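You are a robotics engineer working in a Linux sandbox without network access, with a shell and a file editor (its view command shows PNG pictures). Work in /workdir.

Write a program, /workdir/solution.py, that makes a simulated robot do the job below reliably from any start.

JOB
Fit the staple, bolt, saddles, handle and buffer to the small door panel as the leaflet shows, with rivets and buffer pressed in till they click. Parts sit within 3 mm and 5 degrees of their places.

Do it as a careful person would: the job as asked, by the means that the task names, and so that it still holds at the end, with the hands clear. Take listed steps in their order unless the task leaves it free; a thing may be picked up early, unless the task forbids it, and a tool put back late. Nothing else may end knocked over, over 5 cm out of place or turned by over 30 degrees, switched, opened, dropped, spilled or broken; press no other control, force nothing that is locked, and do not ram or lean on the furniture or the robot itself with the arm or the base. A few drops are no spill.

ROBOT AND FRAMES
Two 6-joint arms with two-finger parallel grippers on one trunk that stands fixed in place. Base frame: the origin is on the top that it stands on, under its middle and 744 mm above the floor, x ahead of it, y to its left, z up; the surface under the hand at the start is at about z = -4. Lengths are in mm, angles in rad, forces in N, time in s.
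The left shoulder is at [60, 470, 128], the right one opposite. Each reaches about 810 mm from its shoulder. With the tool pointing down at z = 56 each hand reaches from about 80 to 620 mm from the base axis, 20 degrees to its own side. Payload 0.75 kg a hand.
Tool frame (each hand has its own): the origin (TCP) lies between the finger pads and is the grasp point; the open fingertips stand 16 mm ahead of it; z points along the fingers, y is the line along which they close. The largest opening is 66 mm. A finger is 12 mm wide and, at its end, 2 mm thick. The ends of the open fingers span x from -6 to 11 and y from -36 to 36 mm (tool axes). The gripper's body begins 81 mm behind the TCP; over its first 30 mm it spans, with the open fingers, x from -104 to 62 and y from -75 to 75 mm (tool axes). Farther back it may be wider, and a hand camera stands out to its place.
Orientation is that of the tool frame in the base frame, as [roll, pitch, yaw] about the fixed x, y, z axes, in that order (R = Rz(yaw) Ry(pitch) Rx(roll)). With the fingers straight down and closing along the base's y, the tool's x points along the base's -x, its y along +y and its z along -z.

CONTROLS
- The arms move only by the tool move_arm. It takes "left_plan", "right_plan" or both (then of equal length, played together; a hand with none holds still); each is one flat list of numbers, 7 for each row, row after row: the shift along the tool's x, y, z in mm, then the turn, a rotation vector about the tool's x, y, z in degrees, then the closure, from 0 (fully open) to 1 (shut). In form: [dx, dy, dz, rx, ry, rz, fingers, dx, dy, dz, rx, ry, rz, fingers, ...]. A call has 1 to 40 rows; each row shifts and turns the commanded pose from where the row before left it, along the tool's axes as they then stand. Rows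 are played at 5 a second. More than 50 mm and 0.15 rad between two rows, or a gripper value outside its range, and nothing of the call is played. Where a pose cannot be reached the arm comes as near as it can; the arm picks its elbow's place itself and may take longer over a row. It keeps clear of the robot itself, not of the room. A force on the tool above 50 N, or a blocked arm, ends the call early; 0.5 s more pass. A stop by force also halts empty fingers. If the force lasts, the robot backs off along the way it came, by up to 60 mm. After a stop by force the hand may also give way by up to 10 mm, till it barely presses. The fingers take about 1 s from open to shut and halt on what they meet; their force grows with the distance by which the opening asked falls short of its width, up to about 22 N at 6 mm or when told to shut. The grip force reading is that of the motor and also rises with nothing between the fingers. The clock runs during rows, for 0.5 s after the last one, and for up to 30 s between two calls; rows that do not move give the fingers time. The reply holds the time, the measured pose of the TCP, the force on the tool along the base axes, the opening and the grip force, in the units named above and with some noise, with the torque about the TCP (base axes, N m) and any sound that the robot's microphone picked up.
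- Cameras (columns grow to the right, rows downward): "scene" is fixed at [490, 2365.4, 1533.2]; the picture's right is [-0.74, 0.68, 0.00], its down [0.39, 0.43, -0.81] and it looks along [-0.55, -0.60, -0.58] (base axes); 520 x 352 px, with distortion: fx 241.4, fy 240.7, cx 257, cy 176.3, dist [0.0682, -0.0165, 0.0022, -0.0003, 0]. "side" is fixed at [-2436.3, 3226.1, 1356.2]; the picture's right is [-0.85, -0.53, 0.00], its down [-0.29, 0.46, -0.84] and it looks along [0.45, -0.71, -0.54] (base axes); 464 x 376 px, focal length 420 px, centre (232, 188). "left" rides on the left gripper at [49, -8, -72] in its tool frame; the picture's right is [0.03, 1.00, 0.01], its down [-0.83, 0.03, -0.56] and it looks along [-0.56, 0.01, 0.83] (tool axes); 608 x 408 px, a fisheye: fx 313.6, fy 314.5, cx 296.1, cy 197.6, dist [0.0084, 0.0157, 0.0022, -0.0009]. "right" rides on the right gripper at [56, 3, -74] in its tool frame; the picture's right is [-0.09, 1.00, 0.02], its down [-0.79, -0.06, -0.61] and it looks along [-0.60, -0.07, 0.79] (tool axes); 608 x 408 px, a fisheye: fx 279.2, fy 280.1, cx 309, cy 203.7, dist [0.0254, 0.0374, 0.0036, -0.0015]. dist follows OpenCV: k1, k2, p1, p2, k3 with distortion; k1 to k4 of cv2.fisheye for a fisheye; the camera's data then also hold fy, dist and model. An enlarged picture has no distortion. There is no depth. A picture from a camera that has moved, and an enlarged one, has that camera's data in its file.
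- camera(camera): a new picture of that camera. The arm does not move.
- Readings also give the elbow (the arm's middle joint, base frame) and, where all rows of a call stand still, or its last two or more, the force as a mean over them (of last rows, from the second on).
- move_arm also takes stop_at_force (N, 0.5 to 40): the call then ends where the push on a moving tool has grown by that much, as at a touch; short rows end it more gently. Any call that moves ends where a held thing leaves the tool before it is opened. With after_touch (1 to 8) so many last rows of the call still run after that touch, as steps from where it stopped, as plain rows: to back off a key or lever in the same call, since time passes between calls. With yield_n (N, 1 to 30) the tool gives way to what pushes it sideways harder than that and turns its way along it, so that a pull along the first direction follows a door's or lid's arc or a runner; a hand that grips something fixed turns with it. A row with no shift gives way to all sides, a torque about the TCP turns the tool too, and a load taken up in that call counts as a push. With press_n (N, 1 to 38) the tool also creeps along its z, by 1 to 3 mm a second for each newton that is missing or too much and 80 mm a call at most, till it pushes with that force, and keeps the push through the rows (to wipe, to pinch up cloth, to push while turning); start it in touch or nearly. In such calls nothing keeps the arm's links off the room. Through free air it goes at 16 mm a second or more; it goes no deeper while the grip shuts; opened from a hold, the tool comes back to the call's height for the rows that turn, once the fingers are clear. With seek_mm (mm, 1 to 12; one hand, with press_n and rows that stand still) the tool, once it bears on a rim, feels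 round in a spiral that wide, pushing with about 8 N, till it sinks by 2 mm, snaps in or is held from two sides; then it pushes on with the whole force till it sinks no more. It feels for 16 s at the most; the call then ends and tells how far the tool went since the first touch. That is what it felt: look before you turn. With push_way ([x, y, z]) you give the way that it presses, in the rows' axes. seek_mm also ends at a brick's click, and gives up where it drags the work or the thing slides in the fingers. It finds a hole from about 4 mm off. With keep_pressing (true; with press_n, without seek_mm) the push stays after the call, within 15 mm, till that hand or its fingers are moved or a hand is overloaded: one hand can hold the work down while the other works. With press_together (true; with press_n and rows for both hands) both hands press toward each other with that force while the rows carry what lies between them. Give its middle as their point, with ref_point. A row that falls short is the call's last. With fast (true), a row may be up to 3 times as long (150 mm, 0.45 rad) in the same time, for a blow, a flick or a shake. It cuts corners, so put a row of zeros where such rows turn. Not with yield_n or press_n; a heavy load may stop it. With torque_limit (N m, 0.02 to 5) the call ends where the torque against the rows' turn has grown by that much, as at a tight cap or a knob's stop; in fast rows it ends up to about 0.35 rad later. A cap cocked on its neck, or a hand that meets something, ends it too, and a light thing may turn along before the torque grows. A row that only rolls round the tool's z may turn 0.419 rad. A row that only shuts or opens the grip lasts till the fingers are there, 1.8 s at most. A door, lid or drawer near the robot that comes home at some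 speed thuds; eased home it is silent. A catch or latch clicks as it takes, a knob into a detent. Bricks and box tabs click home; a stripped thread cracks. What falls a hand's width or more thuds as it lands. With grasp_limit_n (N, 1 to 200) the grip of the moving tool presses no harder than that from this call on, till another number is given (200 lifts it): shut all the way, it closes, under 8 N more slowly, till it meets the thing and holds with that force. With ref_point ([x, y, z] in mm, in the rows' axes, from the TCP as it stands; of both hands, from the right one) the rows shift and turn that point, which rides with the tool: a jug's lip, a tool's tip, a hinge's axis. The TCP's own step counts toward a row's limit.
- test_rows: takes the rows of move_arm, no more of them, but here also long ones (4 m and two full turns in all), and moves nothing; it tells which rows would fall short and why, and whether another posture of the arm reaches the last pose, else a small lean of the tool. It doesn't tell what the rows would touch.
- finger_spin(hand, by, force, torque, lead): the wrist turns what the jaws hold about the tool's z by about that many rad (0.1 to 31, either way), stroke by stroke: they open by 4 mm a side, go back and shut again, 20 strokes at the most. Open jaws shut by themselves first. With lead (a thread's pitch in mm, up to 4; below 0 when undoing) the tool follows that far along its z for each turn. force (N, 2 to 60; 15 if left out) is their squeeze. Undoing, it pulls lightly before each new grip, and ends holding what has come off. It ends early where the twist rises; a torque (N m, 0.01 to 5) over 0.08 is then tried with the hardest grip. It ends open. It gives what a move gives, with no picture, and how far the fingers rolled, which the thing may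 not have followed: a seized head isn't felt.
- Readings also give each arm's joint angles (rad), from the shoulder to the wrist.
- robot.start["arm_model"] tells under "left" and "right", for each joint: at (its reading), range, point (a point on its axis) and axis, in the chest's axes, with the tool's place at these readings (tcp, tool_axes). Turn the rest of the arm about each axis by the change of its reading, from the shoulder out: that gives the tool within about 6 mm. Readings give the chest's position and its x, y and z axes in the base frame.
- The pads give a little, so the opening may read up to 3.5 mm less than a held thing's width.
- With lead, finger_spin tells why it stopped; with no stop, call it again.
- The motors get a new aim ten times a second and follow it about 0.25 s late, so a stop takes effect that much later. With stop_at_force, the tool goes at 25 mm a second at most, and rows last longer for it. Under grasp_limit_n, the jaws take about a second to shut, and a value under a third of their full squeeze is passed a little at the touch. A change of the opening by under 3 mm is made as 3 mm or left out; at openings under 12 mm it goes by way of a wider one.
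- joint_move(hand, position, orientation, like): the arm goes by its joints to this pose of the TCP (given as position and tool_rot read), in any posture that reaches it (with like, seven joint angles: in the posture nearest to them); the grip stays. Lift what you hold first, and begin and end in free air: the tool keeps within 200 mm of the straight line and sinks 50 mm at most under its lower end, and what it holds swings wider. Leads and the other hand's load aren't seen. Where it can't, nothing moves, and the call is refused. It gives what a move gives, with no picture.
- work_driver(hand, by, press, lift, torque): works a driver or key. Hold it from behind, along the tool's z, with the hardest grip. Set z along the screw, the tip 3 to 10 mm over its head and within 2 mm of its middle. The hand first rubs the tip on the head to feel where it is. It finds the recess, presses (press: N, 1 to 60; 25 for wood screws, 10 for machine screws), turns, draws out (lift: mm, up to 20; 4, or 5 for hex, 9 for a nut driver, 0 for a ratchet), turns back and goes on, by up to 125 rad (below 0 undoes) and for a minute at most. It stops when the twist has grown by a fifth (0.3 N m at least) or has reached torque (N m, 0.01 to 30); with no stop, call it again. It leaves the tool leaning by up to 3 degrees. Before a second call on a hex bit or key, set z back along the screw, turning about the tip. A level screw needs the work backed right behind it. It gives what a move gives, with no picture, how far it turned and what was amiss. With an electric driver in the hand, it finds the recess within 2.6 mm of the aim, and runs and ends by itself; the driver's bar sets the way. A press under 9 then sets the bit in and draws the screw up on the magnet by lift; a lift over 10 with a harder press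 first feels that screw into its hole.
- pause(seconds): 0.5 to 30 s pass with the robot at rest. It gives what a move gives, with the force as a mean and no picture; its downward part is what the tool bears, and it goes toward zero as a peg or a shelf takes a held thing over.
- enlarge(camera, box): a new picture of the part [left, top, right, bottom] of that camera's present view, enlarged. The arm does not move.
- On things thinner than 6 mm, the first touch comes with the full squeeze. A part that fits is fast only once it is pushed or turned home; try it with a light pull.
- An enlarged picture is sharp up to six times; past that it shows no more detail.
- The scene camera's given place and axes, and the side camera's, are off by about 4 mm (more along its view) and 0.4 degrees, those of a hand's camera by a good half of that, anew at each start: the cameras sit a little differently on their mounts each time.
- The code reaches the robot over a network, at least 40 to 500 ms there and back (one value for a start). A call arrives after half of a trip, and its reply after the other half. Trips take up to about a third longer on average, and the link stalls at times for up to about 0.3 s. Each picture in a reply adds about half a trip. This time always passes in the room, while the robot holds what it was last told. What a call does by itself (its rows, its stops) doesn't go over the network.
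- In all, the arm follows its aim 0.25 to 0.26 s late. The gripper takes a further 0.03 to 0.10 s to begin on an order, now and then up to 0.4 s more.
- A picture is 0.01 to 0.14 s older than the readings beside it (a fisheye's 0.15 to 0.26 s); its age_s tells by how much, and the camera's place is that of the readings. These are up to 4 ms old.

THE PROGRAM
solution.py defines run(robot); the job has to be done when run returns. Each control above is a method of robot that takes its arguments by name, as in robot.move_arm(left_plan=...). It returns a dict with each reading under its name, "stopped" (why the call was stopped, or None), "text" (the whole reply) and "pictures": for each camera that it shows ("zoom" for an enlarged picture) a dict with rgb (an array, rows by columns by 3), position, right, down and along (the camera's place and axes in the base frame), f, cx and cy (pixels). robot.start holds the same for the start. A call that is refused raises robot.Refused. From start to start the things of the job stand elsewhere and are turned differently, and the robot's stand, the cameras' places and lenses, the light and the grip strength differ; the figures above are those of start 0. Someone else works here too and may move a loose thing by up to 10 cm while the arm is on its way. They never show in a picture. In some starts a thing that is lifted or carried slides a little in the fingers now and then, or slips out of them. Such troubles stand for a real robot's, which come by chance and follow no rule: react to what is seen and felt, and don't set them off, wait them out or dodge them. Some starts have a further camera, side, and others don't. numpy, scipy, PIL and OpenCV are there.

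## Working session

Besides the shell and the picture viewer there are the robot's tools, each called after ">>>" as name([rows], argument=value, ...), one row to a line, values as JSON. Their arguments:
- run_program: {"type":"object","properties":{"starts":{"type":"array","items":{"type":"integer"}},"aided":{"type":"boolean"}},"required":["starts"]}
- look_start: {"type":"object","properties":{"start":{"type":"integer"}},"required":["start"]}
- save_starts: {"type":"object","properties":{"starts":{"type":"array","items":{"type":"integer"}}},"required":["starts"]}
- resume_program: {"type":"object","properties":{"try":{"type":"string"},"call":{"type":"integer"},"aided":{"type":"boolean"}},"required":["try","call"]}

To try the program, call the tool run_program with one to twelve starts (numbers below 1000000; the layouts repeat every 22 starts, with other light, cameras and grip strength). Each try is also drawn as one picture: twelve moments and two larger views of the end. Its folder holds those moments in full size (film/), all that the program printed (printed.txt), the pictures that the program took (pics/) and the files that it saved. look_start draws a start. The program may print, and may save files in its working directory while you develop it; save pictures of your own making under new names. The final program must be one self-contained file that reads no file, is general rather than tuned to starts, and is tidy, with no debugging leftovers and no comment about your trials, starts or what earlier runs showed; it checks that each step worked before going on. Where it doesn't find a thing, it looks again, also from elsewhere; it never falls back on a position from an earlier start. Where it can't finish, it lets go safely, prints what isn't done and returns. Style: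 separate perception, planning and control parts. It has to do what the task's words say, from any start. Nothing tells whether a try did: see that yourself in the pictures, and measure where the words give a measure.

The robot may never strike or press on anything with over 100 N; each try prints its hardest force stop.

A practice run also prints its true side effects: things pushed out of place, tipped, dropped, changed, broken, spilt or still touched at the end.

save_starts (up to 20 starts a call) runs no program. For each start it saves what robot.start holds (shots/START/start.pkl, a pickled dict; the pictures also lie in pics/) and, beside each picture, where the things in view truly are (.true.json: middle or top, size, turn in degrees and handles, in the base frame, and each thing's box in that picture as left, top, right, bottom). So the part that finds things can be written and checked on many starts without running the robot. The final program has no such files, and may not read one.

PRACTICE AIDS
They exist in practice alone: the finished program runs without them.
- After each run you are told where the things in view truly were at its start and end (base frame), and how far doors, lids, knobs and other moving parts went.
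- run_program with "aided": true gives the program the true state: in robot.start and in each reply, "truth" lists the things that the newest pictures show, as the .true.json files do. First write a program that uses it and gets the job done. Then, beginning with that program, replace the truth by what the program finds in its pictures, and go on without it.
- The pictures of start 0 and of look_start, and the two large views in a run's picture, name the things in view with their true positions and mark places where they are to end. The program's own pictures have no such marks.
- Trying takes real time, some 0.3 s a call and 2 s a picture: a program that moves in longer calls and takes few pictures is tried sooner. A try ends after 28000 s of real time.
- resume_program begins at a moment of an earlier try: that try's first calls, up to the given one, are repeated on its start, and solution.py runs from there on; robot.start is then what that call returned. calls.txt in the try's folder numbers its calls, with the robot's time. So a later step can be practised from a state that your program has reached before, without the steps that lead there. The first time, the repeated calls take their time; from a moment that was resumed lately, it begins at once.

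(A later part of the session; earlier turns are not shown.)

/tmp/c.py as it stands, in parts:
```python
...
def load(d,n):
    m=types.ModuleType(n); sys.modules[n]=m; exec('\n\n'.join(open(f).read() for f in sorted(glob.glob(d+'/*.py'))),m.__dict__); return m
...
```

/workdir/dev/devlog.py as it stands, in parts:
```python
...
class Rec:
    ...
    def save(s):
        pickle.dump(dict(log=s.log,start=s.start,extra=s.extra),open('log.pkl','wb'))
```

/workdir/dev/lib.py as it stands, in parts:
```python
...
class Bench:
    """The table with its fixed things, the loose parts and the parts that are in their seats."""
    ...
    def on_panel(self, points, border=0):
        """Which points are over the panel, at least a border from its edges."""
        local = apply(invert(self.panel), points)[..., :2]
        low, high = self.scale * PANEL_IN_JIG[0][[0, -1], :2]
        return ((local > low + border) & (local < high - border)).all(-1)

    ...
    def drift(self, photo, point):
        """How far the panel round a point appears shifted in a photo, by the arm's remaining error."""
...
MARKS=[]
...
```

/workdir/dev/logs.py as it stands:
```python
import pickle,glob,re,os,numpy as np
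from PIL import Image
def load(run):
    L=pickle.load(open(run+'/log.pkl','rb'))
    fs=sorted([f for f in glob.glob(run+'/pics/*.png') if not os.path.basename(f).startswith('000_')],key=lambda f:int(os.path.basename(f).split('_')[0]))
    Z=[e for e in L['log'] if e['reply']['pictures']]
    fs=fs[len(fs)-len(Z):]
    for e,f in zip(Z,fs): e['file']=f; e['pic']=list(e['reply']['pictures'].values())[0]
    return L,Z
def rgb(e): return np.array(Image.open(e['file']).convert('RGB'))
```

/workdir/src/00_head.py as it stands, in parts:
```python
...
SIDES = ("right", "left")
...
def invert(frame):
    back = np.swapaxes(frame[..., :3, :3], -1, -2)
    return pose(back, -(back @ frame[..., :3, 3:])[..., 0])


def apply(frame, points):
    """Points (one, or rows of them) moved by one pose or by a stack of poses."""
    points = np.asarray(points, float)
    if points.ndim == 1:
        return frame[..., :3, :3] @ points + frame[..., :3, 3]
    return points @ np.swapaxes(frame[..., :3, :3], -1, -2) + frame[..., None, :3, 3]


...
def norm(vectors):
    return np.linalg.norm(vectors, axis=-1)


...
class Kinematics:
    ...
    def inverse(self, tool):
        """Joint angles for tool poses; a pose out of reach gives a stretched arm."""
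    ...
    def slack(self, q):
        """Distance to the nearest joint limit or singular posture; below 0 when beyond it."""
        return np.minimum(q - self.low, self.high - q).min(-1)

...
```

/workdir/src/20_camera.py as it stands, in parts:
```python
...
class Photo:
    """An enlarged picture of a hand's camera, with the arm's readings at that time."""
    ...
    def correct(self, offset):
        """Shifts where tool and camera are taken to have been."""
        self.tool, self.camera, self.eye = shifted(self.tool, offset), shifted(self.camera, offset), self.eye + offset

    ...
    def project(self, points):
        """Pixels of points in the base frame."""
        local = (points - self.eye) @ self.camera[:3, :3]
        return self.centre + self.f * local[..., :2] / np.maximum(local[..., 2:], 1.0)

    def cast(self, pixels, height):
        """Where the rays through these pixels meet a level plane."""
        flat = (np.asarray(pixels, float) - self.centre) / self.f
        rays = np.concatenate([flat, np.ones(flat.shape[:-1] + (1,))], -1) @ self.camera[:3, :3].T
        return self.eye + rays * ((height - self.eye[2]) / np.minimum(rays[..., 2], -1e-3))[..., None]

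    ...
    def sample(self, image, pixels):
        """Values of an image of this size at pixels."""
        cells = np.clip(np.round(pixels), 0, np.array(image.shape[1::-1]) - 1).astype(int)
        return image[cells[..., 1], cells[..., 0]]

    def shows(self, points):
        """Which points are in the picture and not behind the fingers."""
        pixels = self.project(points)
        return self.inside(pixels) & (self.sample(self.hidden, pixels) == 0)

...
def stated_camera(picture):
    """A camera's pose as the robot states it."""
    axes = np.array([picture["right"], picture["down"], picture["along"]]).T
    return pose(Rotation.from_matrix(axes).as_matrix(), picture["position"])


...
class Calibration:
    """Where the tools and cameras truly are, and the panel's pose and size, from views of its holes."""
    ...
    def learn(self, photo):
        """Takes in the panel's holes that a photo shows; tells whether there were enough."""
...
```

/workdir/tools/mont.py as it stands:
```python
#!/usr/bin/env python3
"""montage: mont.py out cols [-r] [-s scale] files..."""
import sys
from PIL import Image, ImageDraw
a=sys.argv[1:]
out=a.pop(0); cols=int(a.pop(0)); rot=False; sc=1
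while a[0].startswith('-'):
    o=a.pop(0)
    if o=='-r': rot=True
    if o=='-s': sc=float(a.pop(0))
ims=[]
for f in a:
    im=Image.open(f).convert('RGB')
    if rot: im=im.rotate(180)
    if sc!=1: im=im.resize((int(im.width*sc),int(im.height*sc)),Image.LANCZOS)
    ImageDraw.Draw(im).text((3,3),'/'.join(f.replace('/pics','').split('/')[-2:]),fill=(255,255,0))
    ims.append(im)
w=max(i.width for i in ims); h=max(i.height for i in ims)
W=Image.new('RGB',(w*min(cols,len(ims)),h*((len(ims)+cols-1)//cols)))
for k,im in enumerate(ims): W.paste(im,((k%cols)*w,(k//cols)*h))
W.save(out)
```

>>> run_program(starts=[12,13,14,15,16,17,18,19,20,21])

```text
start 12: the program ran to its end; ended at 1129 s after 560 calls; force stops 0; side effects: none; picture: runs/031_start12/film.png
truly, at the start (base frame, mm): wide-footed staple middle [414.0, -379.0, 4.0], turned 16.0 degrees; heavy hasp bolt middle [409.0, 377.0, 4.0], turned 108.0 degrees; bolt saddle middle [461.0, -39.0, -2.0], turned -164.0 degrees; bolt saddle middle [331.0, -306.0, -2.0], turned 142.0 degrees; pull handle middle [183.0, 336.0, 10.0], turned -147.0 degrees; brass rivet middle [243.0, -183.0, -4.0], turned 25.0 degrees; brass rivet middle [376.0, -214.0, -4.0], turned -25.0 degrees; brass rivet middle [190.0, -394.0, -4.0], turned -92.0 degrees; brass rivet middle [317.0, -206.0, -4.0], turned -28.0 degrees; brass rivet middle [483.0, -243.0, -4.0], turned -19.0 degrees; brass rivet middle [238.0, -403.0, -4.0], turned -127.0 degrees; brass rivet middle [447.0, -298.0, -4.0], turned -89.0 degrees; rubber buffer middle [204.0, -322.0, 0.0], turned 159.0 degrees; small door panel middle [297.0, -2.0, 11.0], turned -89.0 degrees; hinge carton middle [215.0, 754.0, 1.0], turned -9.0 degrees
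truly, at the end (base frame, mm): wide-footed staple middle [282.0, -58.0, 34.0], turned -89.0 degrees; heavy hasp bolt middle [296.0, -64.0, 27.0], turned -89.0 degrees; bolt saddle middle [334.0, -108.0, 28.0], turned -89.0 degrees; bolt saddle middle [332.0, 1.0, 28.0], turned 90.0 degrees; pull handle middle [297.0, 81.0, 39.0], turned 90.0 degrees; brass rivet middle [311.0, -108.0, 17.0], turned -164.0 degrees; brass rivet middle [282.0, -35.0, 17.0], turned -164.0 degrees; brass rivet middle [356.0, -107.0, 17.0], turned -13.0 degrees; rubber buffer middle [231.0, -105.0, 23.0], turned 176.0 degrees; hinge carton middle [215.0, 754.0, 1.0], turned -9.0 degrees; small door panel middle [298.0, -1.0, 11.0], turned -89.0 degrees
All parts are fitted, and the rivets and the buffer have clicked.

start 13: the program ran to its end; ended at 1315 s after 673 calls; force stops 0; side effects: none; picture: runs/031_start13/film.png
truly, at the start (base frame, mm): wide-footed staple middle [269.0, -448.0, 3.0], turned -100.0 degrees; heavy hasp bolt middle [483.0, 337.0, 8.0], turned -21.0 degrees; bolt saddle middle [381.0, -267.0, -2.0], turned -23.0 degrees; bolt saddle middle [485.0, -187.0, -2.0], turned 10.0 degrees; pull handle middle [285.0, 298.0, 8.0], turned -20.0 degrees; brass rivet middle [123.0, -91.0, -5.0], turned 73.0 degrees; brass rivet middle [316.0, -330.0, -5.0], turned -63.0 degrees; brass rivet middle [511.0, -103.0, -5.0], turned -54.0 degrees; brass rivet middle [473.0, 78.0, -5.0], turned -89.0 degrees; brass rivet middle [168.0, 34.0, -5.0], turned 21.0 degrees; brass rivet middle [175.0, -108.0, -5.0], turned -82.0 degrees; brass rivet middle [485.0, -276.0, -5.0], turned 120.0 degrees; brass rivet middle [231.0, -217.0, -5.0], turned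 -86.0 degrees; rubber buffer middle [191.0, -143.0, -1.0], turned 94.0 degrees; hinge carton middle [299.0, 751.0, -1.0], turned -13.0 degrees
truly, at the end (base frame, mm): wide-footed staple middle [319.0, -62.0, 31.0], turned 87.0 degrees; heavy hasp bolt middle [333.0, -68.0, 25.0], turned -93.0 degrees; bolt saddle middle [371.0, -8.0, 26.0], turned -93.0 degrees; bolt saddle middle [366.0, -112.0, 26.0], turned 87.0 degrees; pull handle middle [342.0, 72.0, 37.0], turned -93.0 degrees; brass rivet middle [388.0, -113.0, 15.0], turned -54.0 degrees; brass rivet middle [344.0, -111.0, 15.0], turned 150.0 degrees; brass rivet middle [319.0, -84.0, 15.0], turned -78.0 degrees; rubber buffer middle [268.0, -103.0, 21.0], turned -161.0 degrees; hinge carton middle [299.0, 751.0, -1.0], turned -13.0 degrees; small door panel middle [338.0, -8.0, 10.0], turned -93.0 degrees
Setback: the staple is no longer where it was
Setback: the right arm stopped in row 4 (right hand): the held thing left the tool; the commanded pose is now the measured one
All parts are fitted, and the rivets and the buffer have clicked.

start 14: the program ran to its end; ended at 1424 s after 680 calls; force stops 0; side effects: none; picture: runs/031_start14/film.png
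truly, at the start (base frame, mm): wide-footed staple middle [468.0, -401.0, 4.0], turned -138.0 degrees; heavy hasp bolt middle [321.0, 336.0, 6.0], turned 116.0 degrees; bolt saddle middle [492.0, -338.0, -2.0], turned 81.0 degrees; bolt saddle middle [387.0, -279.0, -2.0], turned -157.0 degrees; brass rivet middle [401.0, -198.0, -5.0], turned 172.0 degrees; brass rivet middle [58.0, -229.0, -5.0], turned 144.0 degrees; brass rivet middle [364.0, -316.0, -5.0], turned -77.0 degrees; brass rivet middle [448.0, -280.0, -5.0], turned 26.0 degrees; brass rivet middle [124.0, -284.0, -5.0], turned -135.0 degrees; brass rivet middle [175.0, -316.0, -5.0], turned 69.0 degrees; brass rivet middle [181.0, -212.0, -5.0], turned 51.0 degrees; rubber buffer middle [163.0, -133.0, 0.0], turned -86.0 degrees; hinge carton middle [151.0, 739.0, -1.0], turned -5.0 degrees
truly, at the end (base frame, mm): wide-footed staple middle [277.0, -70.0, 34.0], turned -85.0 degrees; heavy hasp bolt middle [292.0, -75.0, 27.0], turned -85.0 degrees; bolt saddle middle [333.0, -116.0, 28.0], turned -85.0 degrees; bolt saddle middle [324.0, -5.0, 28.0], turned -85.0 degrees; pull handle middle [282.0, 75.0, 40.0], turned -85.0 degrees; brass rivet middle [310.0, -118.0, 17.0], turned -180.0 degrees; rubber buffer middle [228.0, -121.0, 23.0], turned 139.0 degrees; small door panel middle [289.0, -9.0, 11.0], turned -85.0 degrees; hinge carton middle [151.0, 739.0, -1.0], turned -5.0 degrees
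All parts are fitted, and the rivets and the buffer have clicked.

start 15: the program ran to its end; ended at 1279 s after 681 calls; force stops 0; side effects: none; picture: runs/031_start15/film.png
truly, at the start (base frame, mm): wide-footed staple middle [483.0, -310.0, 7.0], turned -117.0 degrees; heavy hasp bolt middle [231.0, 314.0, 2.0], turned -149.0 degrees; bolt saddle middle [425.0, -33.0, 0.0], turned -7.0 degrees; bolt saddle middle [342.0, -174.0, 0.0], turned -61.0 degrees; pull handle middle [464.0, 400.0, 12.0], turned -22.0 degrees; brass rivet middle [297.0, -310.0, -3.0], turned 61.0 degrees; brass rivet middle [398.0, -211.0, -3.0], turned -80.0 degrees; brass rivet middle [392.0, -262.0, -3.0], turned -147.0 degrees; brass rivet middle [128.0, -159.0, -3.0], turned -144.0 degrees; brass rivet middle [98.0, -246.0, -3.0], turned -155.0 degrees; brass rivet middle [187.0, -187.0, -3.0], turned 103.0 degrees; brass rivet middle [382.0, -393.0, -3.0], turned -158.0 degrees; brass rivet middle [436.0, -163.0, -3.0], turned -144.0 degrees; rubber buffer middle [76.0, -24.0, 3.0], turned 173.0 degrees; small door panel middle [257.0, 31.0, 14.0], turned -84.0 degrees; door leaflet middle [565.0, 56.0, 133.0], turned -86.0 degrees
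truly, at the end (base frame, mm): wide-footed staple middle [247.0, -31.0, 38.0], turned -85.0 degrees; heavy hasp bolt middle [263.0, -35.0, 31.0], turned -84.0 degrees; bolt saddle middle [307.0, -78.0, 32.0], turned 95.0 degrees; bolt saddle middle [295.0, 37.0, 32.0], turned -84.0 degrees; pull handle middle [249.0, 119.0, 44.0], turned 96.0 degrees; brass rivet middle [330.0, -75.0, 20.0], turned -38.0 degrees; brass rivet middle [318.0, 40.0, 20.0], turned -59.0 degrees; brass rivet middle [193.0, 113.0, 20.0], turned -129.0 degrees; brass rivet middle [270.0, 35.0, 20.0], turned -168.0 degrees; brass rivet middle [250.0, -56.0, 20.0], turned -88.0 degrees; brass rivet middle [283.0, -80.0, 20.0], turned 161.0 degrees; brass rivet middle [244.0, -6.0, 20.0], turned 176.0 degrees; rubber buffer middle [197.0, -85.0, 27.0], turned 152.0 degrees; small door panel middle [258.0, 32.0, 14.0], turned -84.0 degrees; door leaflet middle [565.0, 56.0, 133.0], turned -86.0 degrees
All parts are fitted, and the rivets and the buffer have clicked.

start 16: the program ran to its end; ended at 1101 s after 592 calls; force stops 0; side effects: none; picture: runs/031_start16/film.png
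truly, at the start (base frame, mm): wide-footed staple middle [137.0, -199.0, 6.0], turned 170.0 degrees; heavy hasp bolt middle [440.0, 452.0, 0.0], turned 168.0 degrees; bolt saddle middle [450.0, -170.0, 0.0], turned -154.0 degrees; bolt saddle middle [319.0, -269.0, 0.0], turned -2.0 degrees; pull handle middle [217.0, 239.0, 12.0], turned 93.0 degrees; brass rivet middle [220.0, -223.0, -2.0], turned -68.0 degrees; brass rivet middle [129.0, -71.0, -2.0], turned 68.0 degrees; brass rivet middle [401.0, -192.0, -2.0], turned -33.0 degrees; brass rivet middle [341.0, -187.0, -2.0], turned -67.0 degrees; brass rivet middle [435.0, 74.0, -2.0], turned 6.0 degrees; brass rivet middle [246.0, -416.0, -2.0], turned -10.0 degrees; brass rivet middle [128.0, -7.0, -2.0], turned 115.0 degrees; brass rivet middle [373.0, -354.0, -2.0], turned 132.0 degrees; rubber buffer middle [431.0, -463.0, 2.0], turned 39.0 degrees; small door panel middle [301.0, 17.0, 13.0], turned -87.0 degrees; door leaflet middle [577.0, 107.0, 122.0], turned -84.0 degrees
truly, at the end (base frame, mm): wide-footed staple middle [287.0, -42.0, 36.0], turned -87.0 degrees; heavy hasp bolt middle [302.0, -46.0, 29.0], turned -87.0 degrees; bolt saddle middle [336.0, 19.0, 30.0], turned -87.0 degrees; bolt saddle middle [341.0, -90.0, 30.0], turned 93.0 degrees; pull handle middle [298.0, 99.0, 41.0], turned -87.0 degrees; brass rivet middle [287.0, -18.0, 19.0], turned 162.0 degrees; brass rivet middle [364.0, -88.0, 19.0], turned -17.0 degrees; brass rivet middle [318.0, -90.0, 19.0], turned -157.0 degrees; brass rivet middle [350.0, 102.0, 19.0], turned 14.0 degrees; brass rivet middle [245.0, 96.0, 19.0], turned -171.0 degrees; brass rivet middle [358.0, 20.0, 19.0], turned 36.0 degrees; brass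 rivet middle [289.0, -65.0, 19.0], turned -64.0 degrees; rubber buffer middle [238.0, -90.0, 25.0], turned 33.0 degrees; door leaflet middle [577.0, 107.0, 122.0], turned -84.0 degrees; small door panel middle [301.0, 16.0, 13.0], turned -87.0 degrees
Setback: the buffer is no longer where it was
All parts are fitted, and the rivets and the buffer have clicked.

start 17: the program ran to its end; ended at 1417 s after 738 calls; force stops 0; side effects: none; picture: runs/031_start17/film.png
truly, at the start (base frame, mm): wide-footed staple middle [484.0, -317.0, 4.0], turned -3.0 degrees; heavy hasp bolt middle [342.0, 320.0, -1.0], turned 100.0 degrees; bolt saddle middle [463.0, 41.0, -2.0], turned 65.0 degrees; bolt saddle middle [434.0, -215.0, -2.0], turned 87.0 degrees; pull handle middle [112.0, 329.0, 9.0], turned 102.0 degrees; brass rivet middle [434.0, -356.0, -5.0], turned -161.0 degrees; brass rivet middle [102.0, -173.0, -5.0], turned 25.0 degrees; brass rivet middle [393.0, -170.0, -5.0], turned -88.0 degrees; brass rivet middle [174.0, -273.0, -5.0], turned 141.0 degrees; brass rivet middle [134.0, -23.0, -5.0], turned 150.0 degrees; brass rivet middle [175.0, -328.0, -5.0], turned 5.0 degrees; brass rivet middle [86.0, -14.0, -5.0], turned 89.0 degrees; brass rivet middle [429.0, -162.0, -5.0], turned -94.0 degrees; rubber buffer middle [399.0, -265.0, 0.0], turned 131.0 degrees; small door panel middle [307.0, 35.0, 11.0], turned -83.0 degrees; door leaflet middle [610.0, 99.0, 115.0], turned -78.0 degrees
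truly, at the end (base frame, mm): wide-footed staple middle [297.0, -25.0, 34.0], turned -84.0 degrees; heavy hasp bolt middle [313.0, -28.0, 27.0], turned -83.0 degrees; bolt saddle middle [356.0, -70.0, 28.0], turned 97.0 degrees; bolt saddle middle [342.0, 42.0, 28.0], turned 96.0 degrees; pull handle middle [298.0, 121.0, 39.0], turned 97.0 degrees; brass rivet middle [319.0, 39.0, 17.0], turned -154.0 degrees; brass rivet middle [295.0, 0.0, 17.0], turned 168.0 degrees; brass rivet middle [352.0, 127.0, 17.0], turned 31.0 degrees; brass rivet middle [365.0, 44.0, 17.0], turned -177.0 degrees; brass rivet middle [378.0, -67.0, 17.0], turned -19.0 degrees; brass rivet middle [332.0, -72.0, 17.0], turned 177.0 degrees; brass rivet middle [244.0, 114.0, 17.0], turned 152.0 degrees; rubber buffer middle [250.0, -78.0, 23.0], turned 114.0 degrees; small door panel middle [308.0, 36.0, 11.0], turned -83.0 degrees
Setback: the saddle is not in its seat
Setback: the saddle is not in its seat
Setback: the left arm stopped in row 26 (left hand): the held thing left the tool; the commanded pose is now the measured one
All parts are fitted, and the rivets and the buffer have clicked.

start 18: the program ran to its end; ended at 1511 s after 633 calls; force stops 0; side effects: none; picture: runs/031_start18/film.png
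truly, at the start (base frame, mm): wide-footed staple middle [113.0, -313.0, 11.0], turned 84.0 degrees; heavy hasp bolt middle [530.0, 315.0, 4.0], turned -12.0 degrees; bolt saddle middle [451.0, -290.0, 5.0], turned 71.0 degrees; bolt saddle middle [354.0, -364.0, 5.0], turned 11.0 degrees; pull handle middle [265.0, 345.0, 17.0], turned 50.0 degrees; brass rivet middle [511.0, 1.0, 2.0], turned 55.0 degrees; brass rivet middle [289.0, -232.0, 2.0], turned 132.0 degrees; brass rivet middle [407.0, -477.0, 2.0], turned 140.0 degrees; brass rivet middle [114.0, -132.0, 2.0], turned 31.0 degrees; brass rivet middle [355.0, -282.0, 2.0], turned -171.0 degrees; brass rivet middle [511.0, -51.0, 2.0], turned -72.0 degrees; brass rivet middle [251.0, -223.0, 2.0], turned 137.0 degrees; brass rivet middle [186.0, -255.0, 2.0], turned -84.0 degrees; rubber buffer middle [374.0, -428.0, 7.0], turned -54.0 degrees; hinge carton middle [304.0, 718.0, 5.0], turned -14.0 degrees
truly, at the end (base frame, mm): wide-footed staple middle [301.0, -101.0, 43.0], turned 86.0 degrees; heavy hasp bolt middle [316.0, -108.0, 36.0], turned -94.0 degrees; bolt saddle middle [360.0, -42.0, 36.0], turned 86.0 degrees; bolt saddle middle [352.0, -159.0, 36.0], turned 86.0 degrees; pull handle middle [330.0, 47.0, 49.0], turned -94.0 degrees; brass rivet middle [386.0, 43.0, 25.0], turned 9.0 degrees; brass rivet middle [376.0, -161.0, 25.0], turned -60.0 degrees; brass rivet middle [299.0, -127.0, 25.0], turned -76.0 degrees; brass rivet middle [327.0, -157.0, 25.0], turned 141.0 degrees; rubber buffer middle [242.0, -147.0, 31.0], turned 175.0 degrees; hinge carton middle [304.0, 718.0, 5.0], turned -14.0 degrees; small door panel middle [323.0, -41.0, 19.0], turned -94.0 degrees
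Setback: no clear path was found
All parts are fitted, and the rivets and the buffer have clicked.

start 19: the program ran to its end; ended at 1157 s after 617 calls; force stops 0; side effects: none; picture: runs/031_start19/film.png
truly, at the start (base frame, mm): wide-footed staple middle [297.0, -317.0, 12.0], turned 161.0 degrees; heavy hasp bolt middle [331.0, 298.0, 11.0], turned -75.0 degrees; bolt saddle middle [78.0, -291.0, 5.0], turned 28.0 degrees; bolt saddle middle [428.0, -241.0, 5.0], turned 105.0 degrees; pull handle middle [39.0, 262.0, 17.0], turned 35.0 degrees; brass rivet middle [412.0, -102.0, 3.0], turned -33.0 degrees; brass rivet middle [376.0, -47.0, 3.0], turned -81.0 degrees; brass rivet middle [403.0, -169.0, 3.0], turned 168.0 degrees; brass rivet middle [404.0, -347.0, 3.0], turned -26.0 degrees; brass rivet middle [156.0, -316.0, 3.0], turned 25.0 degrees; rubber buffer middle [267.0, -235.0, 8.0], turned 118.0 degrees
truly, at the end (base frame, mm): wide-footed staple middle [210.0, -57.0, 43.0], turned -85.0 degrees; heavy hasp bolt middle [225.0, -61.0, 36.0], turned -85.0 degrees; bolt saddle middle [268.0, -104.0, 36.0], turned 95.0 degrees; bolt saddle middle [258.0, 10.0, 36.0], turned -85.0 degrees; pull handle middle [215.0, 92.0, 48.0], turned -85.0 degrees; brass rivet middle [212.0, -81.0, 25.0], turned -88.0 degrees; brass rivet middle [244.0, -106.0, 25.0], turned 160.0 degrees; rubber buffer middle [160.0, -110.0, 31.0], turned -166.0 degrees; small door panel middle [222.0, 5.0, 19.0], turned -85.0 degrees; door leaflet middle [534.0, 39.0, 138.0], turned -85.0 degrees
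All parts are fitted, and the rivets and the buffer have clicked.

start 20: the program ran to its end; ended at 1951 s after 1059 calls; force stops 0; side effects: none; picture: runs/031_start20/film.png
truly, at the start (base frame, mm): heavy hasp bolt middle [384.0, 380.0, 8.0], turned 94.0 degrees; bolt saddle middle [473.0, -254.0, 1.0], turned -176.0 degrees; brass rivet middle [422.0, -428.0, -1.0], turned -14.0 degrees; brass rivet middle [163.0, -259.0, -1.0], turned 155.0 degrees; brass rivet middle [159.0, -174.0, -1.0], turned -167.0 degrees; brass rivet middle [378.0, -393.0, -1.0], turned 169.0 degrees; brass rivet middle [382.0, -143.0, -1.0], turned -171.0 degrees; brass rivet middle [422.0, -135.0, -1.0], turned 141.0 degrees; brass rivet middle [420.0, -38.0, -1.0], turned -13.0 degrees; brass rivet middle [386.0, -212.0, -1.0], turned -39.0 degrees; rubber buffer middle [352.0, -316.0, 3.0], turned 49.0 degrees
truly, at the end (base frame, mm): wide-footed staple middle [262.0, -29.0, 36.0], turned 96.0 degrees; heavy hasp bolt middle [276.0, -32.0, 29.0], turned -84.0 degrees; bolt saddle middle [305.0, 33.0, 30.0], turned 96.0 degrees; bolt saddle middle [316.0, -72.0, 30.0], turned -84.0 degrees; pull handle middle [264.0, 109.0, 41.0], turned -84.0 degrees; brass rivet middle [264.0, -52.0, 20.0], turned -70.0 degrees; brass rivet middle [284.0, 31.0, 20.0], turned -82.0 degrees; brass rivet middle [328.0, 36.0, 20.0], turned -29.0 degrees; brass rivet middle [295.0, -75.0, 20.0], turned 163.0 degrees; rubber buffer middle [216.0, -79.0, 25.0], turned -163.0 degrees; small door panel middle [272.0, 29.0, 14.0], turned -84.0 degrees
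Setback: no rivet is in sight
Setback: the grip on the rivet failed
Setback: the grip on the rivet failed
All parts are fitted, and the rivets and the buffer have clicked.

start 21: the program ran to its end; ended at 1418 s after 700 calls; force stops 0; side effects: none; picture: runs/031_start21/film.png
truly, at the start (base frame, mm): heavy hasp bolt middle [372.0, 394.0, 1.0], turned 139.0 degrees; bolt saddle middle [385.0, -355.0, -1.0], turned -160.0 degrees; bolt saddle middle [482.0, -127.0, -1.0], turned 107.0 degrees; pull handle middle [186.0, 267.0, 11.0], turned -25.0 degrees; brass rivet middle [478.0, -58.0, -4.0], turned -151.0 degrees; brass rivet middle [144.0, -285.0, -4.0], turned -124.0 degrees; brass rivet middle [228.0, -255.0, -4.0], turned 97.0 degrees; brass rivet middle [134.0, -331.0, -4.0], turned -83.0 degrees; brass rivet middle [547.0, -337.0, -4.0], turned -60.0 degrees; brass rivet middle [276.0, -419.0, -4.0], turned -63.0 degrees; brass rivet middle [193.0, -343.0, -4.0], turned -34.0 degrees; brass rivet middle [343.0, -223.0, -4.0], turned 123.0 degrees; rubber buffer middle [156.0, -177.0, 1.0], turned -89.0 degrees; hinge carton middle [193.0, 759.0, 0.0], turned 174.0 degrees
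truly, at the end (base frame, mm): wide-footed staple middle [301.0, -54.0, 37.0], turned 94.0 degrees; heavy hasp bolt middle [318.0, -59.0, 30.0], turned -86.0 degrees; bolt saddle middle [352.0, 12.0, 30.0], turned 93.0 degrees; bolt saddle middle [359.0, -104.0, 30.0], turned -86.0 degrees; pull handle middle [310.0, 97.0, 43.0], turned -86.0 degrees; brass rivet middle [383.0, -102.0, 19.0], turned -41.0 degrees; brass rivet middle [335.0, -106.0, 19.0], turned 158.0 degrees; brass rivet middle [300.0, -29.0, 19.0], turned 179.0 degrees; rubber buffer middle [249.0, -107.0, 25.0], turned -161.0 degrees; small door panel middle [315.0, 9.0, 13.0], turned -86.0 degrees; hinge carton middle [193.0, 759.0, 0.0], turned 174.0 degrees
Setback: the right arm stopped in row 5 (right hand): the held thing left the tool; the commanded pose is now the measured one
All parts are fitted, and the rivets and the buffer have clicked.
```

```bash
cd /workdir && cp solution.py dev/solution_031.py && cp -r src dev/src_031 && ls runs/031_start20 runs/031_start20/film; ls runs/031_start20/pics | tail -8; tail -12 runs/031_start20/calls.txt | cut -c1-250; grep -ciE "snap|click" runs/031_start*/calls.txt; grep -ciE "thud" runs/031_start*/calls.txt; df -h /workdir | tail -1
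```

```text
runs/031_start20:
calls.txt
film
film.png
pics
printed.txt
solution.py

runs/031_start20/film:
00_0s.png
01_61s.png
02_108s.png
03_161s.png
04_269s.png
05_429s.png
06_674s.png
07_894s.png
08_1110s.png
09_1298s.png
10_1608s.png
11_1951s.png
995_zoom.json
995_zoom.png
996_zoom.json
996_zoom.png
998_zoom.json
998_zoom.png
999_zoom.json
999_zoom.png
1048 1931.2 s move_arm
1049 1933.0 s move_arm
1050 1934.6 s move_arm
1051 1936.2 s move_arm
1052 1937.7 s move_arm
1053 1939.3 s move_arm
1054 1940.8 s move_arm
1055 1942.4 s move_arm
1056 1944.0 s move_arm
1057 1945.3 s move_arm
1058 1946.9 s move_arm
1059 1951.2 s move_arm
runs/031_start12/calls.txt:0
runs/031_start13/calls.txt:0
runs/031_start14/calls.txt:0
runs/031_start15/calls.txt:0
runs/031_start16/calls.txt:0
runs/031_start17/calls.txt:0
runs/031_start18/calls.txt:0
runs/031_start19/calls.txt:0
runs/031_start20/calls.txt:0
runs/031_start21/calls.txt:0
runs/031_start12/calls.txt:0
runs/031_start13/calls.txt:0
runs/031_start14/calls.txt:0
runs/031_start15/calls.txt:0
runs/031_start16/calls.txt:0
runs/031_start17/calls.txt:0
runs/031_start18/calls.txt:0
runs/031_start19/calls.txt:0
runs/031_start20/calls.txt:0
runs/031_start21/calls.txt:0
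/dev/vda        252G   14G   68G  17% /
```

View /workdir/runs/031_start20/film.png

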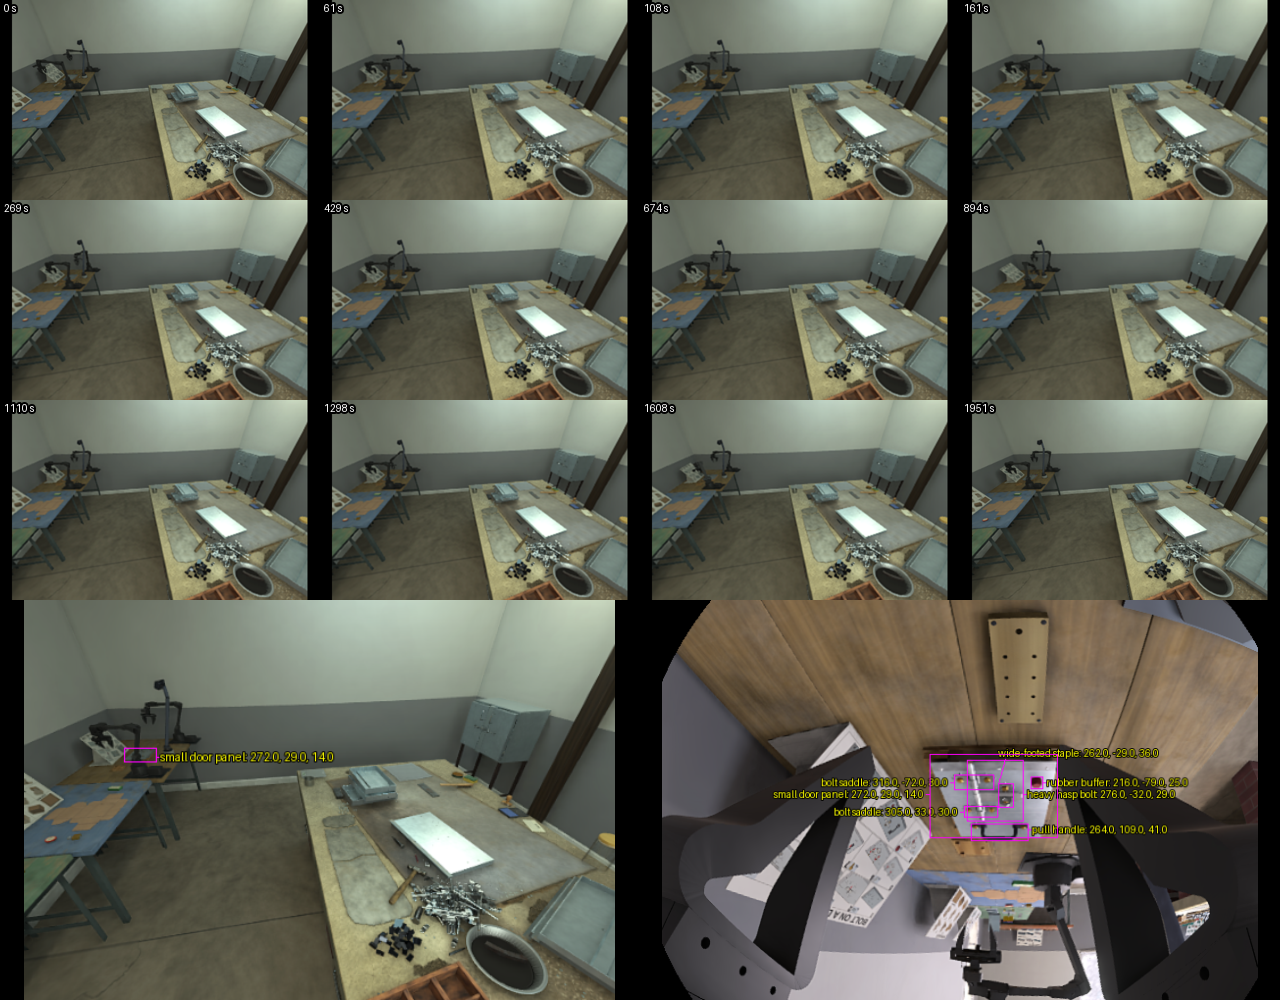

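>>> save_starts(starts=[12,13,14,15,16,17,18,19,20,21])

```text
shots/12: start.pkl, pics/000_scene.true.json, pics/000_right.true.json, pics/000_left.true.json, pics/000_side.true.json
shots/13: start.pkl, pics/000_scene.true.json, pics/000_right.true.json, pics/000_left.true.json, pics/000_side.true.json
shots/14: start.pkl, pics/000_scene.true.json, pics/000_right.true.json, pics/000_left.true.json, pics/000_side.true.json
shots/15: start.pkl, pics/000_scene.true.json, pics/000_right.true.json, pics/000_left.true.json, pics/000_side.true.json
shots/16: start.pkl, pics/000_scene.true.json, pics/000_right.true.json, pics/000_left.true.json, pics/000_side.true.json
shots/17: start.pkl, pics/000_scene.true.json, pics/000_right.true.json, pics/000_left.true.json, pics/000_side.true.json
shots/18: start.pkl, pics/000_scene.true.json, pics/000_right.true.json, pics/000_left.true.json, pics/000_side.true.json
shots/19: start.pkl, pics/000_scene.true.json, pics/000_right.true.json, pics/000_left.true.json, pics/000_side.true.json
shots/20: start.pkl, pics/000_scene.true.json, pics/000_right.true.json, pics/000_left.true.json, pics/000_side.true.json
shots/21: start.pkl, pics/000_scene.true.json, pics/000_right.true.json, pics/000_left.true.json, pics/000_side.true.json
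```

```bash
cd /workdir && cat runs/031_start20/pics/995_zoom.json; echo; cat dev/data.py; for k in 12 13 14 15 16 17 18 19 20 21; do ls runs/031_start$k/pics/*.png | wc -l; done | xargs; ls runs/031_start20/pics | grep -v zoom | head
```

```text
{"position": [246.1, -76.5, 314.8], "right": [-0.9986, 0.0529, -0.0088], "down": [0.0475, 0.9485, 0.3132], "along": [0.0248, 0.3122, -0.9497], "f": 2133.0, "cx": 674.5, "cy": 320.0, "age_s": 0.22}
import sys; sys.path.insert(0,'/workdir/dev')
from logs import *
from lib import *
np.set_printoptions(precision=2,suppress=True,linewidth=170)
def survey_run(s): return '/workdir/runs/008_start%d'%s if s else '/workdir/runs/007_start0'
def photos(run):
    L,Z=load(run)
    cal=Calibration(L['start']); cal.errors=L['extra']['errors']; cal.placing=L['extra']['placing']
    P=[]
    for e in Z:
        side=e['args']['camera']; pic=dict(e['pic'],rgb=rgb(e))
        q=cal.arms[side].inverse(stated_camera(pic)@invert(cal.mounts[side]))
        p=Photo(pic,side,q,e['last'][side+'_width'],cal); p.tag=e.get('tag'); p.e=e; P.append(p)
    return L,cal,P
def truths(L):
    T=[]
    for tr in [L['start'].get('truth')]+[e['reply'].get('truth') for e in L['log']]:
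        for t in tr or []:
            if 'centre' in t and 'size' in t and not any(u['name']==t['name'] and norm(np.subtract(u['centre'],t['centre']))<4 for u in T): T.append(t)
    return T
def photos5():
    L,Z=load('/workdir/runs/005_start0'); L7,cal,_=photos(survey_run(0))
    P=[]
    for e in Z:
        side=e['args']['camera']; pic=dict(e['pic'],rgb=rgb(e))
        q=cal.arms[side].inverse(stated_camera(pic)@invert(cal.mounts[side]))
        p=Photo(pic,side,q,e['last'][side+'_width'],cal); p.tag=e.get('tag'); p.e=e; P.append(p)
    return L7,cal,P
def rectify(p,frame,a,b,ra,rb,off,res,step=10,gain=1):
    """plane spanned by frame axes a (right), b (down) at offset off"""
    A,B=np.meshgrid(np.arange(*ra,1/res),np.arange(*rb,1/res))
    pts=np.zeros(A.shape+(3,))+off; pts[...,a]=A; pts[...,b]=B
    px=p.project(apply(frame,pts.reshape(-1,3))).reshape(A.shape+(2,)).astype(np.float32)
    im=cv2.remap(np.clip(p.rgb*float(gain),0,255).astype(np.uint8),px[...,0],px[...,1],cv2.INTER_LINEAR); g=im.copy()
    for v in range(int(np.ceil(ra[0]/step))*step,int(ra[1]),step):
        u=int(round((v-ra[0])*res)); cv2.line(g,(u,0),(u,9999),(0,255,255)); cv2.putText(im,str(v),(u+1,10),0,.35,(255,255,0))
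    for v in range(int(np.ceil(rb[0]/step))*step,int(rb[1]),step):
        u=int(round((v-rb[0])*res)); cv2.line(g,(0,u),(9999,u),(0,255,255)); cv2.putText(im,str(v),(1,u-1),0,.35,(255,255,0))
    return cv2.addWeighted(im,.8,g,.2,0)
def tile(ims,cols,path):
    h=max(i.shape[0] for i in ims); w=max(i.shape[1] for i in ims); rows=(len(ims)+cols-1)//cols
    out=np.zeros((rows*h,min(cols,len(ims))*w,3),np.uint8)
    for k,i in enumerate(ims): out[k//cols*h:k//cols*h+i.shape[0],k%cols*w:k%cols*w+i.shape[1]]=i
    Image.fromarray(out).save(path)
NAME={'wide-footed staple':'staple','heavy hasp bolt':'bolt','bolt saddle':'saddle','pull handle':'handle','brass rivet':'rivet','rubber buffer':'buffer'}
def overlay(p,things,im=None,col=(0,255,0),n=160):
    im=p.rgb.copy() if im is None else im
    for t in things:
        if t is None: continue
        for u in outline(p,t.kind,t.pose,n)[1]: cv2.circle(im,tuple(np.round(u*16).astype(int)),10,col,-1,cv2.LINE_AA,4)
    return im
155 195 190 181 164 215 182 187 487 205
000_left.json
000_left.png
000_right.json
000_right.png
000_scene.json
000_scene.png
000_side.json
000_side.png
```

```bash
cd /workdir && cat > dev/t_end.py <<'E'
"""t_end.py run starts: top view of the panel from the latest close pictures of a clean run (needs save_starts)"""
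import sys,glob,re,json,pickle; sys.path.insert(0,'/workdir/dev')
from off import *
from PIL import Image
def pics(run,k):
    d='/workdir/runs/%03d_start%d/pics/'%(run,k)
    return d,sorted(int(re.findall(r'(\d+)_zoom',f)[0]) for f in glob.glob(d+'*_zoom.json'))
def photo(d,n,side,cal,width=30):
    pic=json.load(open(d+'%03d_zoom.json'%n)); pic['rgb']=np.array(Image.open(d+'%03d_zoom.png'%n).convert('RGB'))
    return Photo(pic,side,cal.arms[side].inverse(stated_camera(pic)@invert(cal.mounts[side])),width,cal)
def calibrate(run,k):
    d,ns=pics(run,k); cal=Calibration(pickle.load(open('/workdir/shots/%d/start.pkl'%k,'rb')))
    grain=[]
    for n in ns[:7]: cal.learn(photo(d,n,'left',cal,66))
    for n in ns[9:16]: cal.learn(photo(d,n,'right',cal,66))
    return d,ns,cal
if __name__=='__main__':
  run=int(sys.argv[1])
  for k in map(int,sys.argv[2:]):
    d,ns,cal=calibrate(run,k); B=Bench(cal)
    X,Y=np.meshgrid(np.arange(-115,175,.5),np.arange(50,-125,-.5)); pts=apply(cal.panel,cal.scale*np.stack([X,Y,0*X+4],-1).reshape(-1,3))
    img=np.zeros((len(pts),3),np.uint8); done=np.zeros(len(pts),bool)
    for n in ns[:-90:-1]:
        c=[]
        for side in SIDES:
            p=photo(d,n,side,cal,18); pt=p.cast(np.array(p.rgb.shape[:2])/2,cal.placing[2])
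            if not B.on_panel(pt) or cal.arms[side].slack(p.q)<-.15 or (p.shows(pts)&~done).mean()<.004 or norm(p.eye-pt)>300: continue
            dr=B.drift(p,pt); p.correct(-dr); c.append((lib.MARKS[-1].support,p))
        if not c: continue
        p=max(c,key=lambda c:c[0])[1]; m=p.shows(pts)&~done
        img[m]=p.sample(p.rgb,p.project(pts[m])); done|=m
    Image.fromarray(img.reshape(X.shape+(3,))).save('/tmp/end%d.jpg'%k,quality=92); print(k,round(cal.scale,3),done.mean().round(2),flush=True)
E
export OMP_NUM_THREADS=1; python3 dev/t_end.py 31 12 13 14 15 16 & python3 dev/t_end.py 31 17 18 19 20 21; wait; python3 tools/mont.py /tmp/m.jpg 3 /tmp/end{12,13,14,15,16,17,18,19,20,21}.jpg
```

```text
12 0.977 1.0
17 1.006 1.0
13 0.94 1.0
18 1.052 1.0
14 1.004 1.0
19 1.03 0.99
15 1.044 0.99
20 0.961 1.0
16 0.98 1.0
21 1.051 0.99
```

View /tmp/m.jpg

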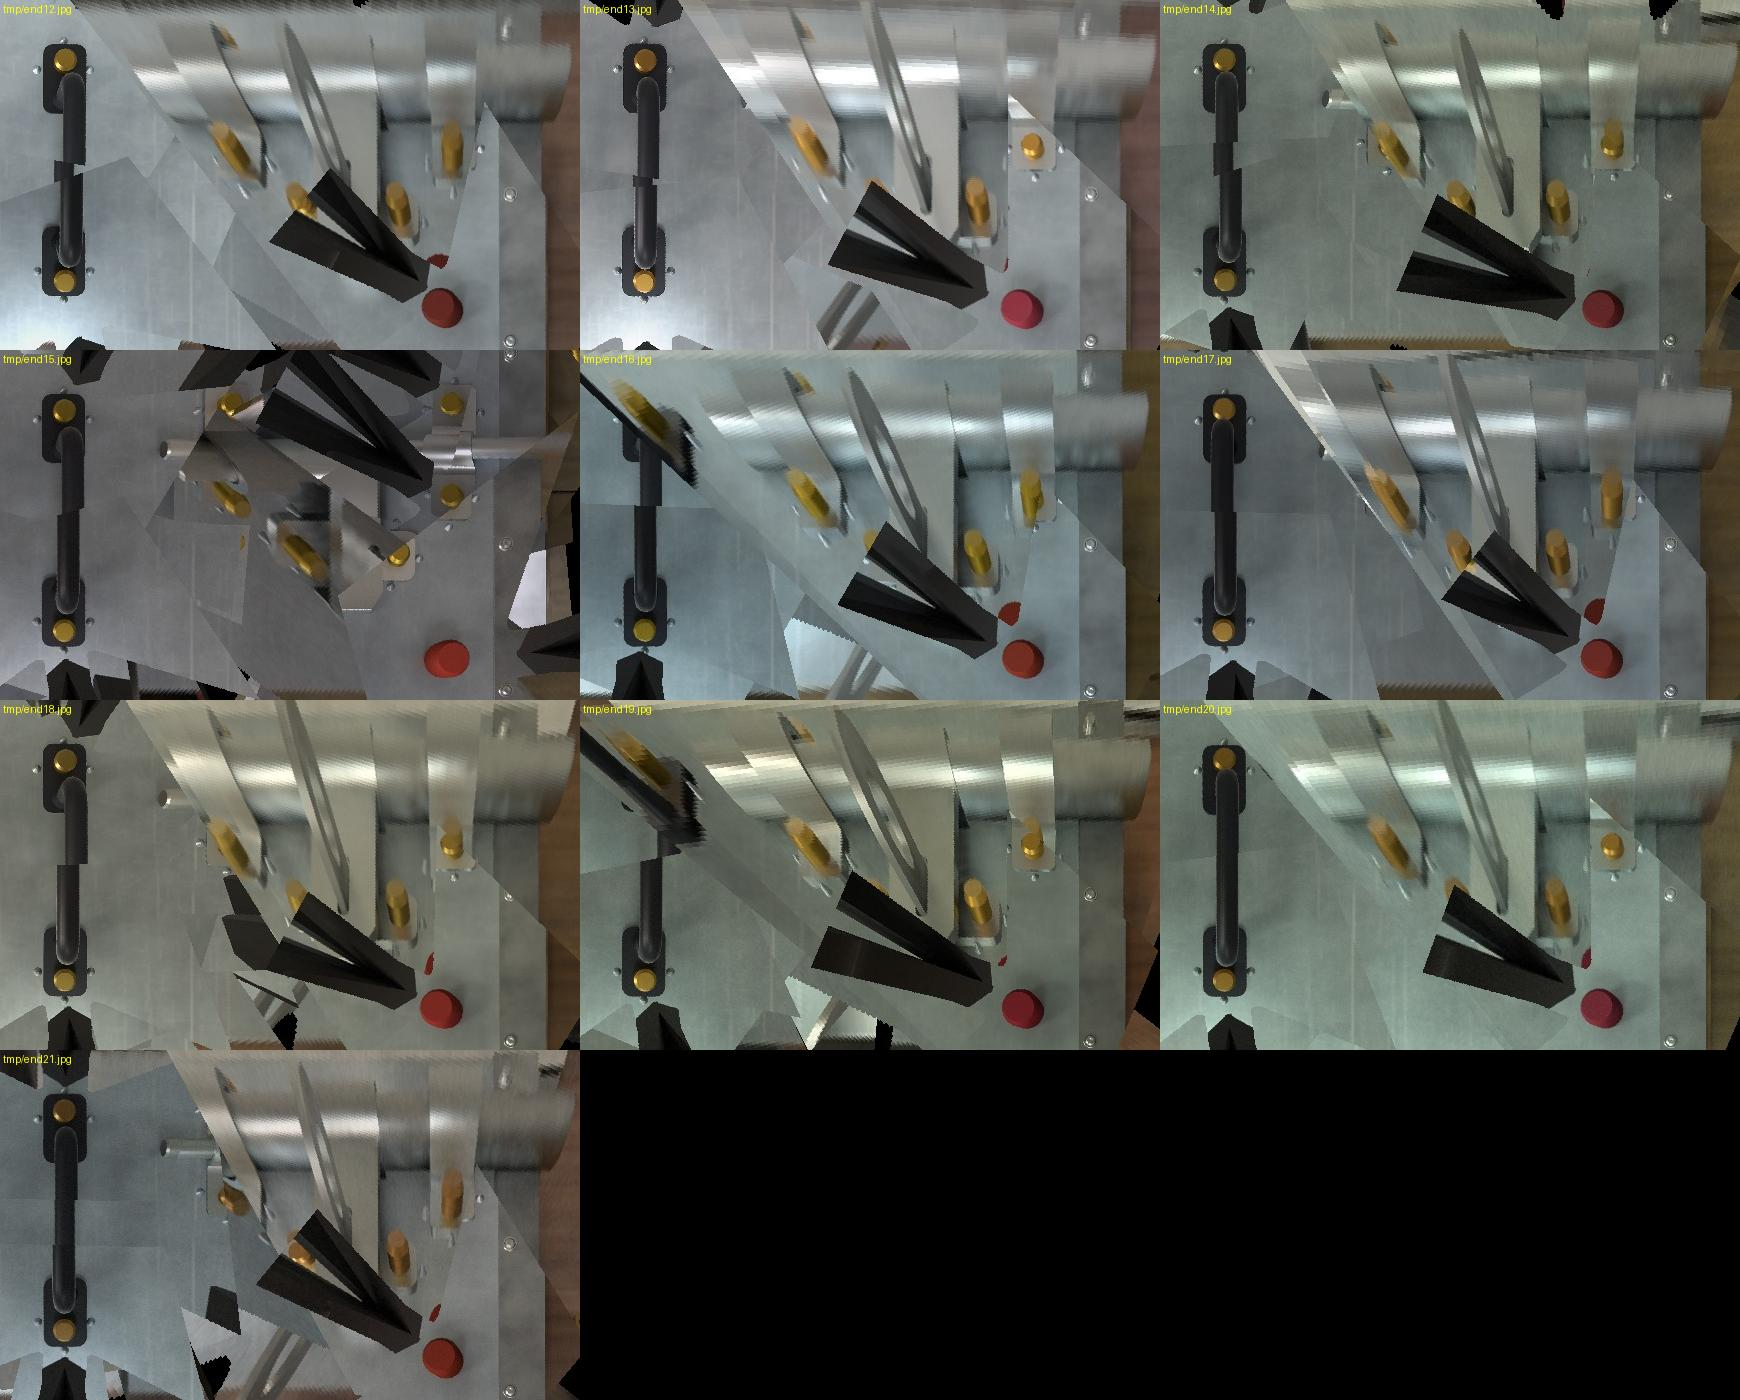

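```bash
cd /workdir && sed -i 's/m=p.shows(pts)&~done/m=p.shows(pts)\&~done\&(unit(p.eye-pts)[:,2]>.8)\&(p.eye[2]-pts[:,2]>110)/; s/ns\[:-90:-1\]/ns[:-400:-1]/' dev/t_end.py && sed -i 's/(p.shows(pts)&~done).mean()/(p.shows(pts)\&~done\&(unit(p.eye-pts)[:,2]>.8)\&(p.eye[2]-pts[:,2]>110)).mean()/; s/p=photo(d,n,side,cal,18)/p=photo(d,n,side,cal,0)/' dev/t_end.py; export OMP_NUM_THREADS=1; python3 dev/t_end.py 31 12 13 14 15 16 & python3 dev/t_end.py 31 17 18 19 20 21; wait; python3 tools/mont.py /tmp/m.jpg 4 -s 0.75 /tmp/end{12,13,14,15,16,17,18,19,20,21}.jpg
python3 - <<'E'
import sys; sys.path.insert(0,'/workdir/dev')
from t_end import *
d,ns=pics(31,20); wide=[n for n in ns if json.load(open(d+'%03d_zoom.json'%n))['f']<620]; print(wide)
import os; os.system('python3 /workdir/tools/mont.py /tmp/m2.jpg 3 -s 0.9 '+' '.join(d+'%03d_zoom.png'%n for n in [w for w in wide if w>38][:6]))
E
```

```text
12 0.977 0.99
17 1.006 1.0
13 0.94 1.0
18 1.052 0.99
14 1.004 0.98
19 1.03 0.99
15 1.044 1.0
20 0.961 1.0
16 0.98 0.99
21 1.051 0.98
[5, 7, 10, 12, 15, 17, 20, 22, 26, 29, 31, 34, 36, 39, 41, 44, 46, 61, 62, 67, 73, 79, 89, 91, 125, 134, 138, 145, 149, 154, 158, 161, 173, 175, 178, 183, 185, 193, 203, 208, 213, 217, 219, 222, 233, 248, 251, 258, 260, 269, 278, 285, 295, 302, 305, 308, 329, 335, 338, 342, 355, 365, 374, 379, 384, 386, 390, 399, 408, 418, 429, 440, 457, 466, 495, 502, 518, 551, 576, 584, 602, 614, 654, 662, 690, 698, 704, 712, 722, 732, 741, 771, 779, 799, 809, 817, 823, 828, 835, 839, 844, 847, 851, 854, 860, 863, 872, 877, 882, 885, 920, 927, 932, 940, 946, 953, 956, 958, 993, 998, 1010, 1016, 1022, 1051, 1060, 1067, 1096, 1108, 1111]
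```

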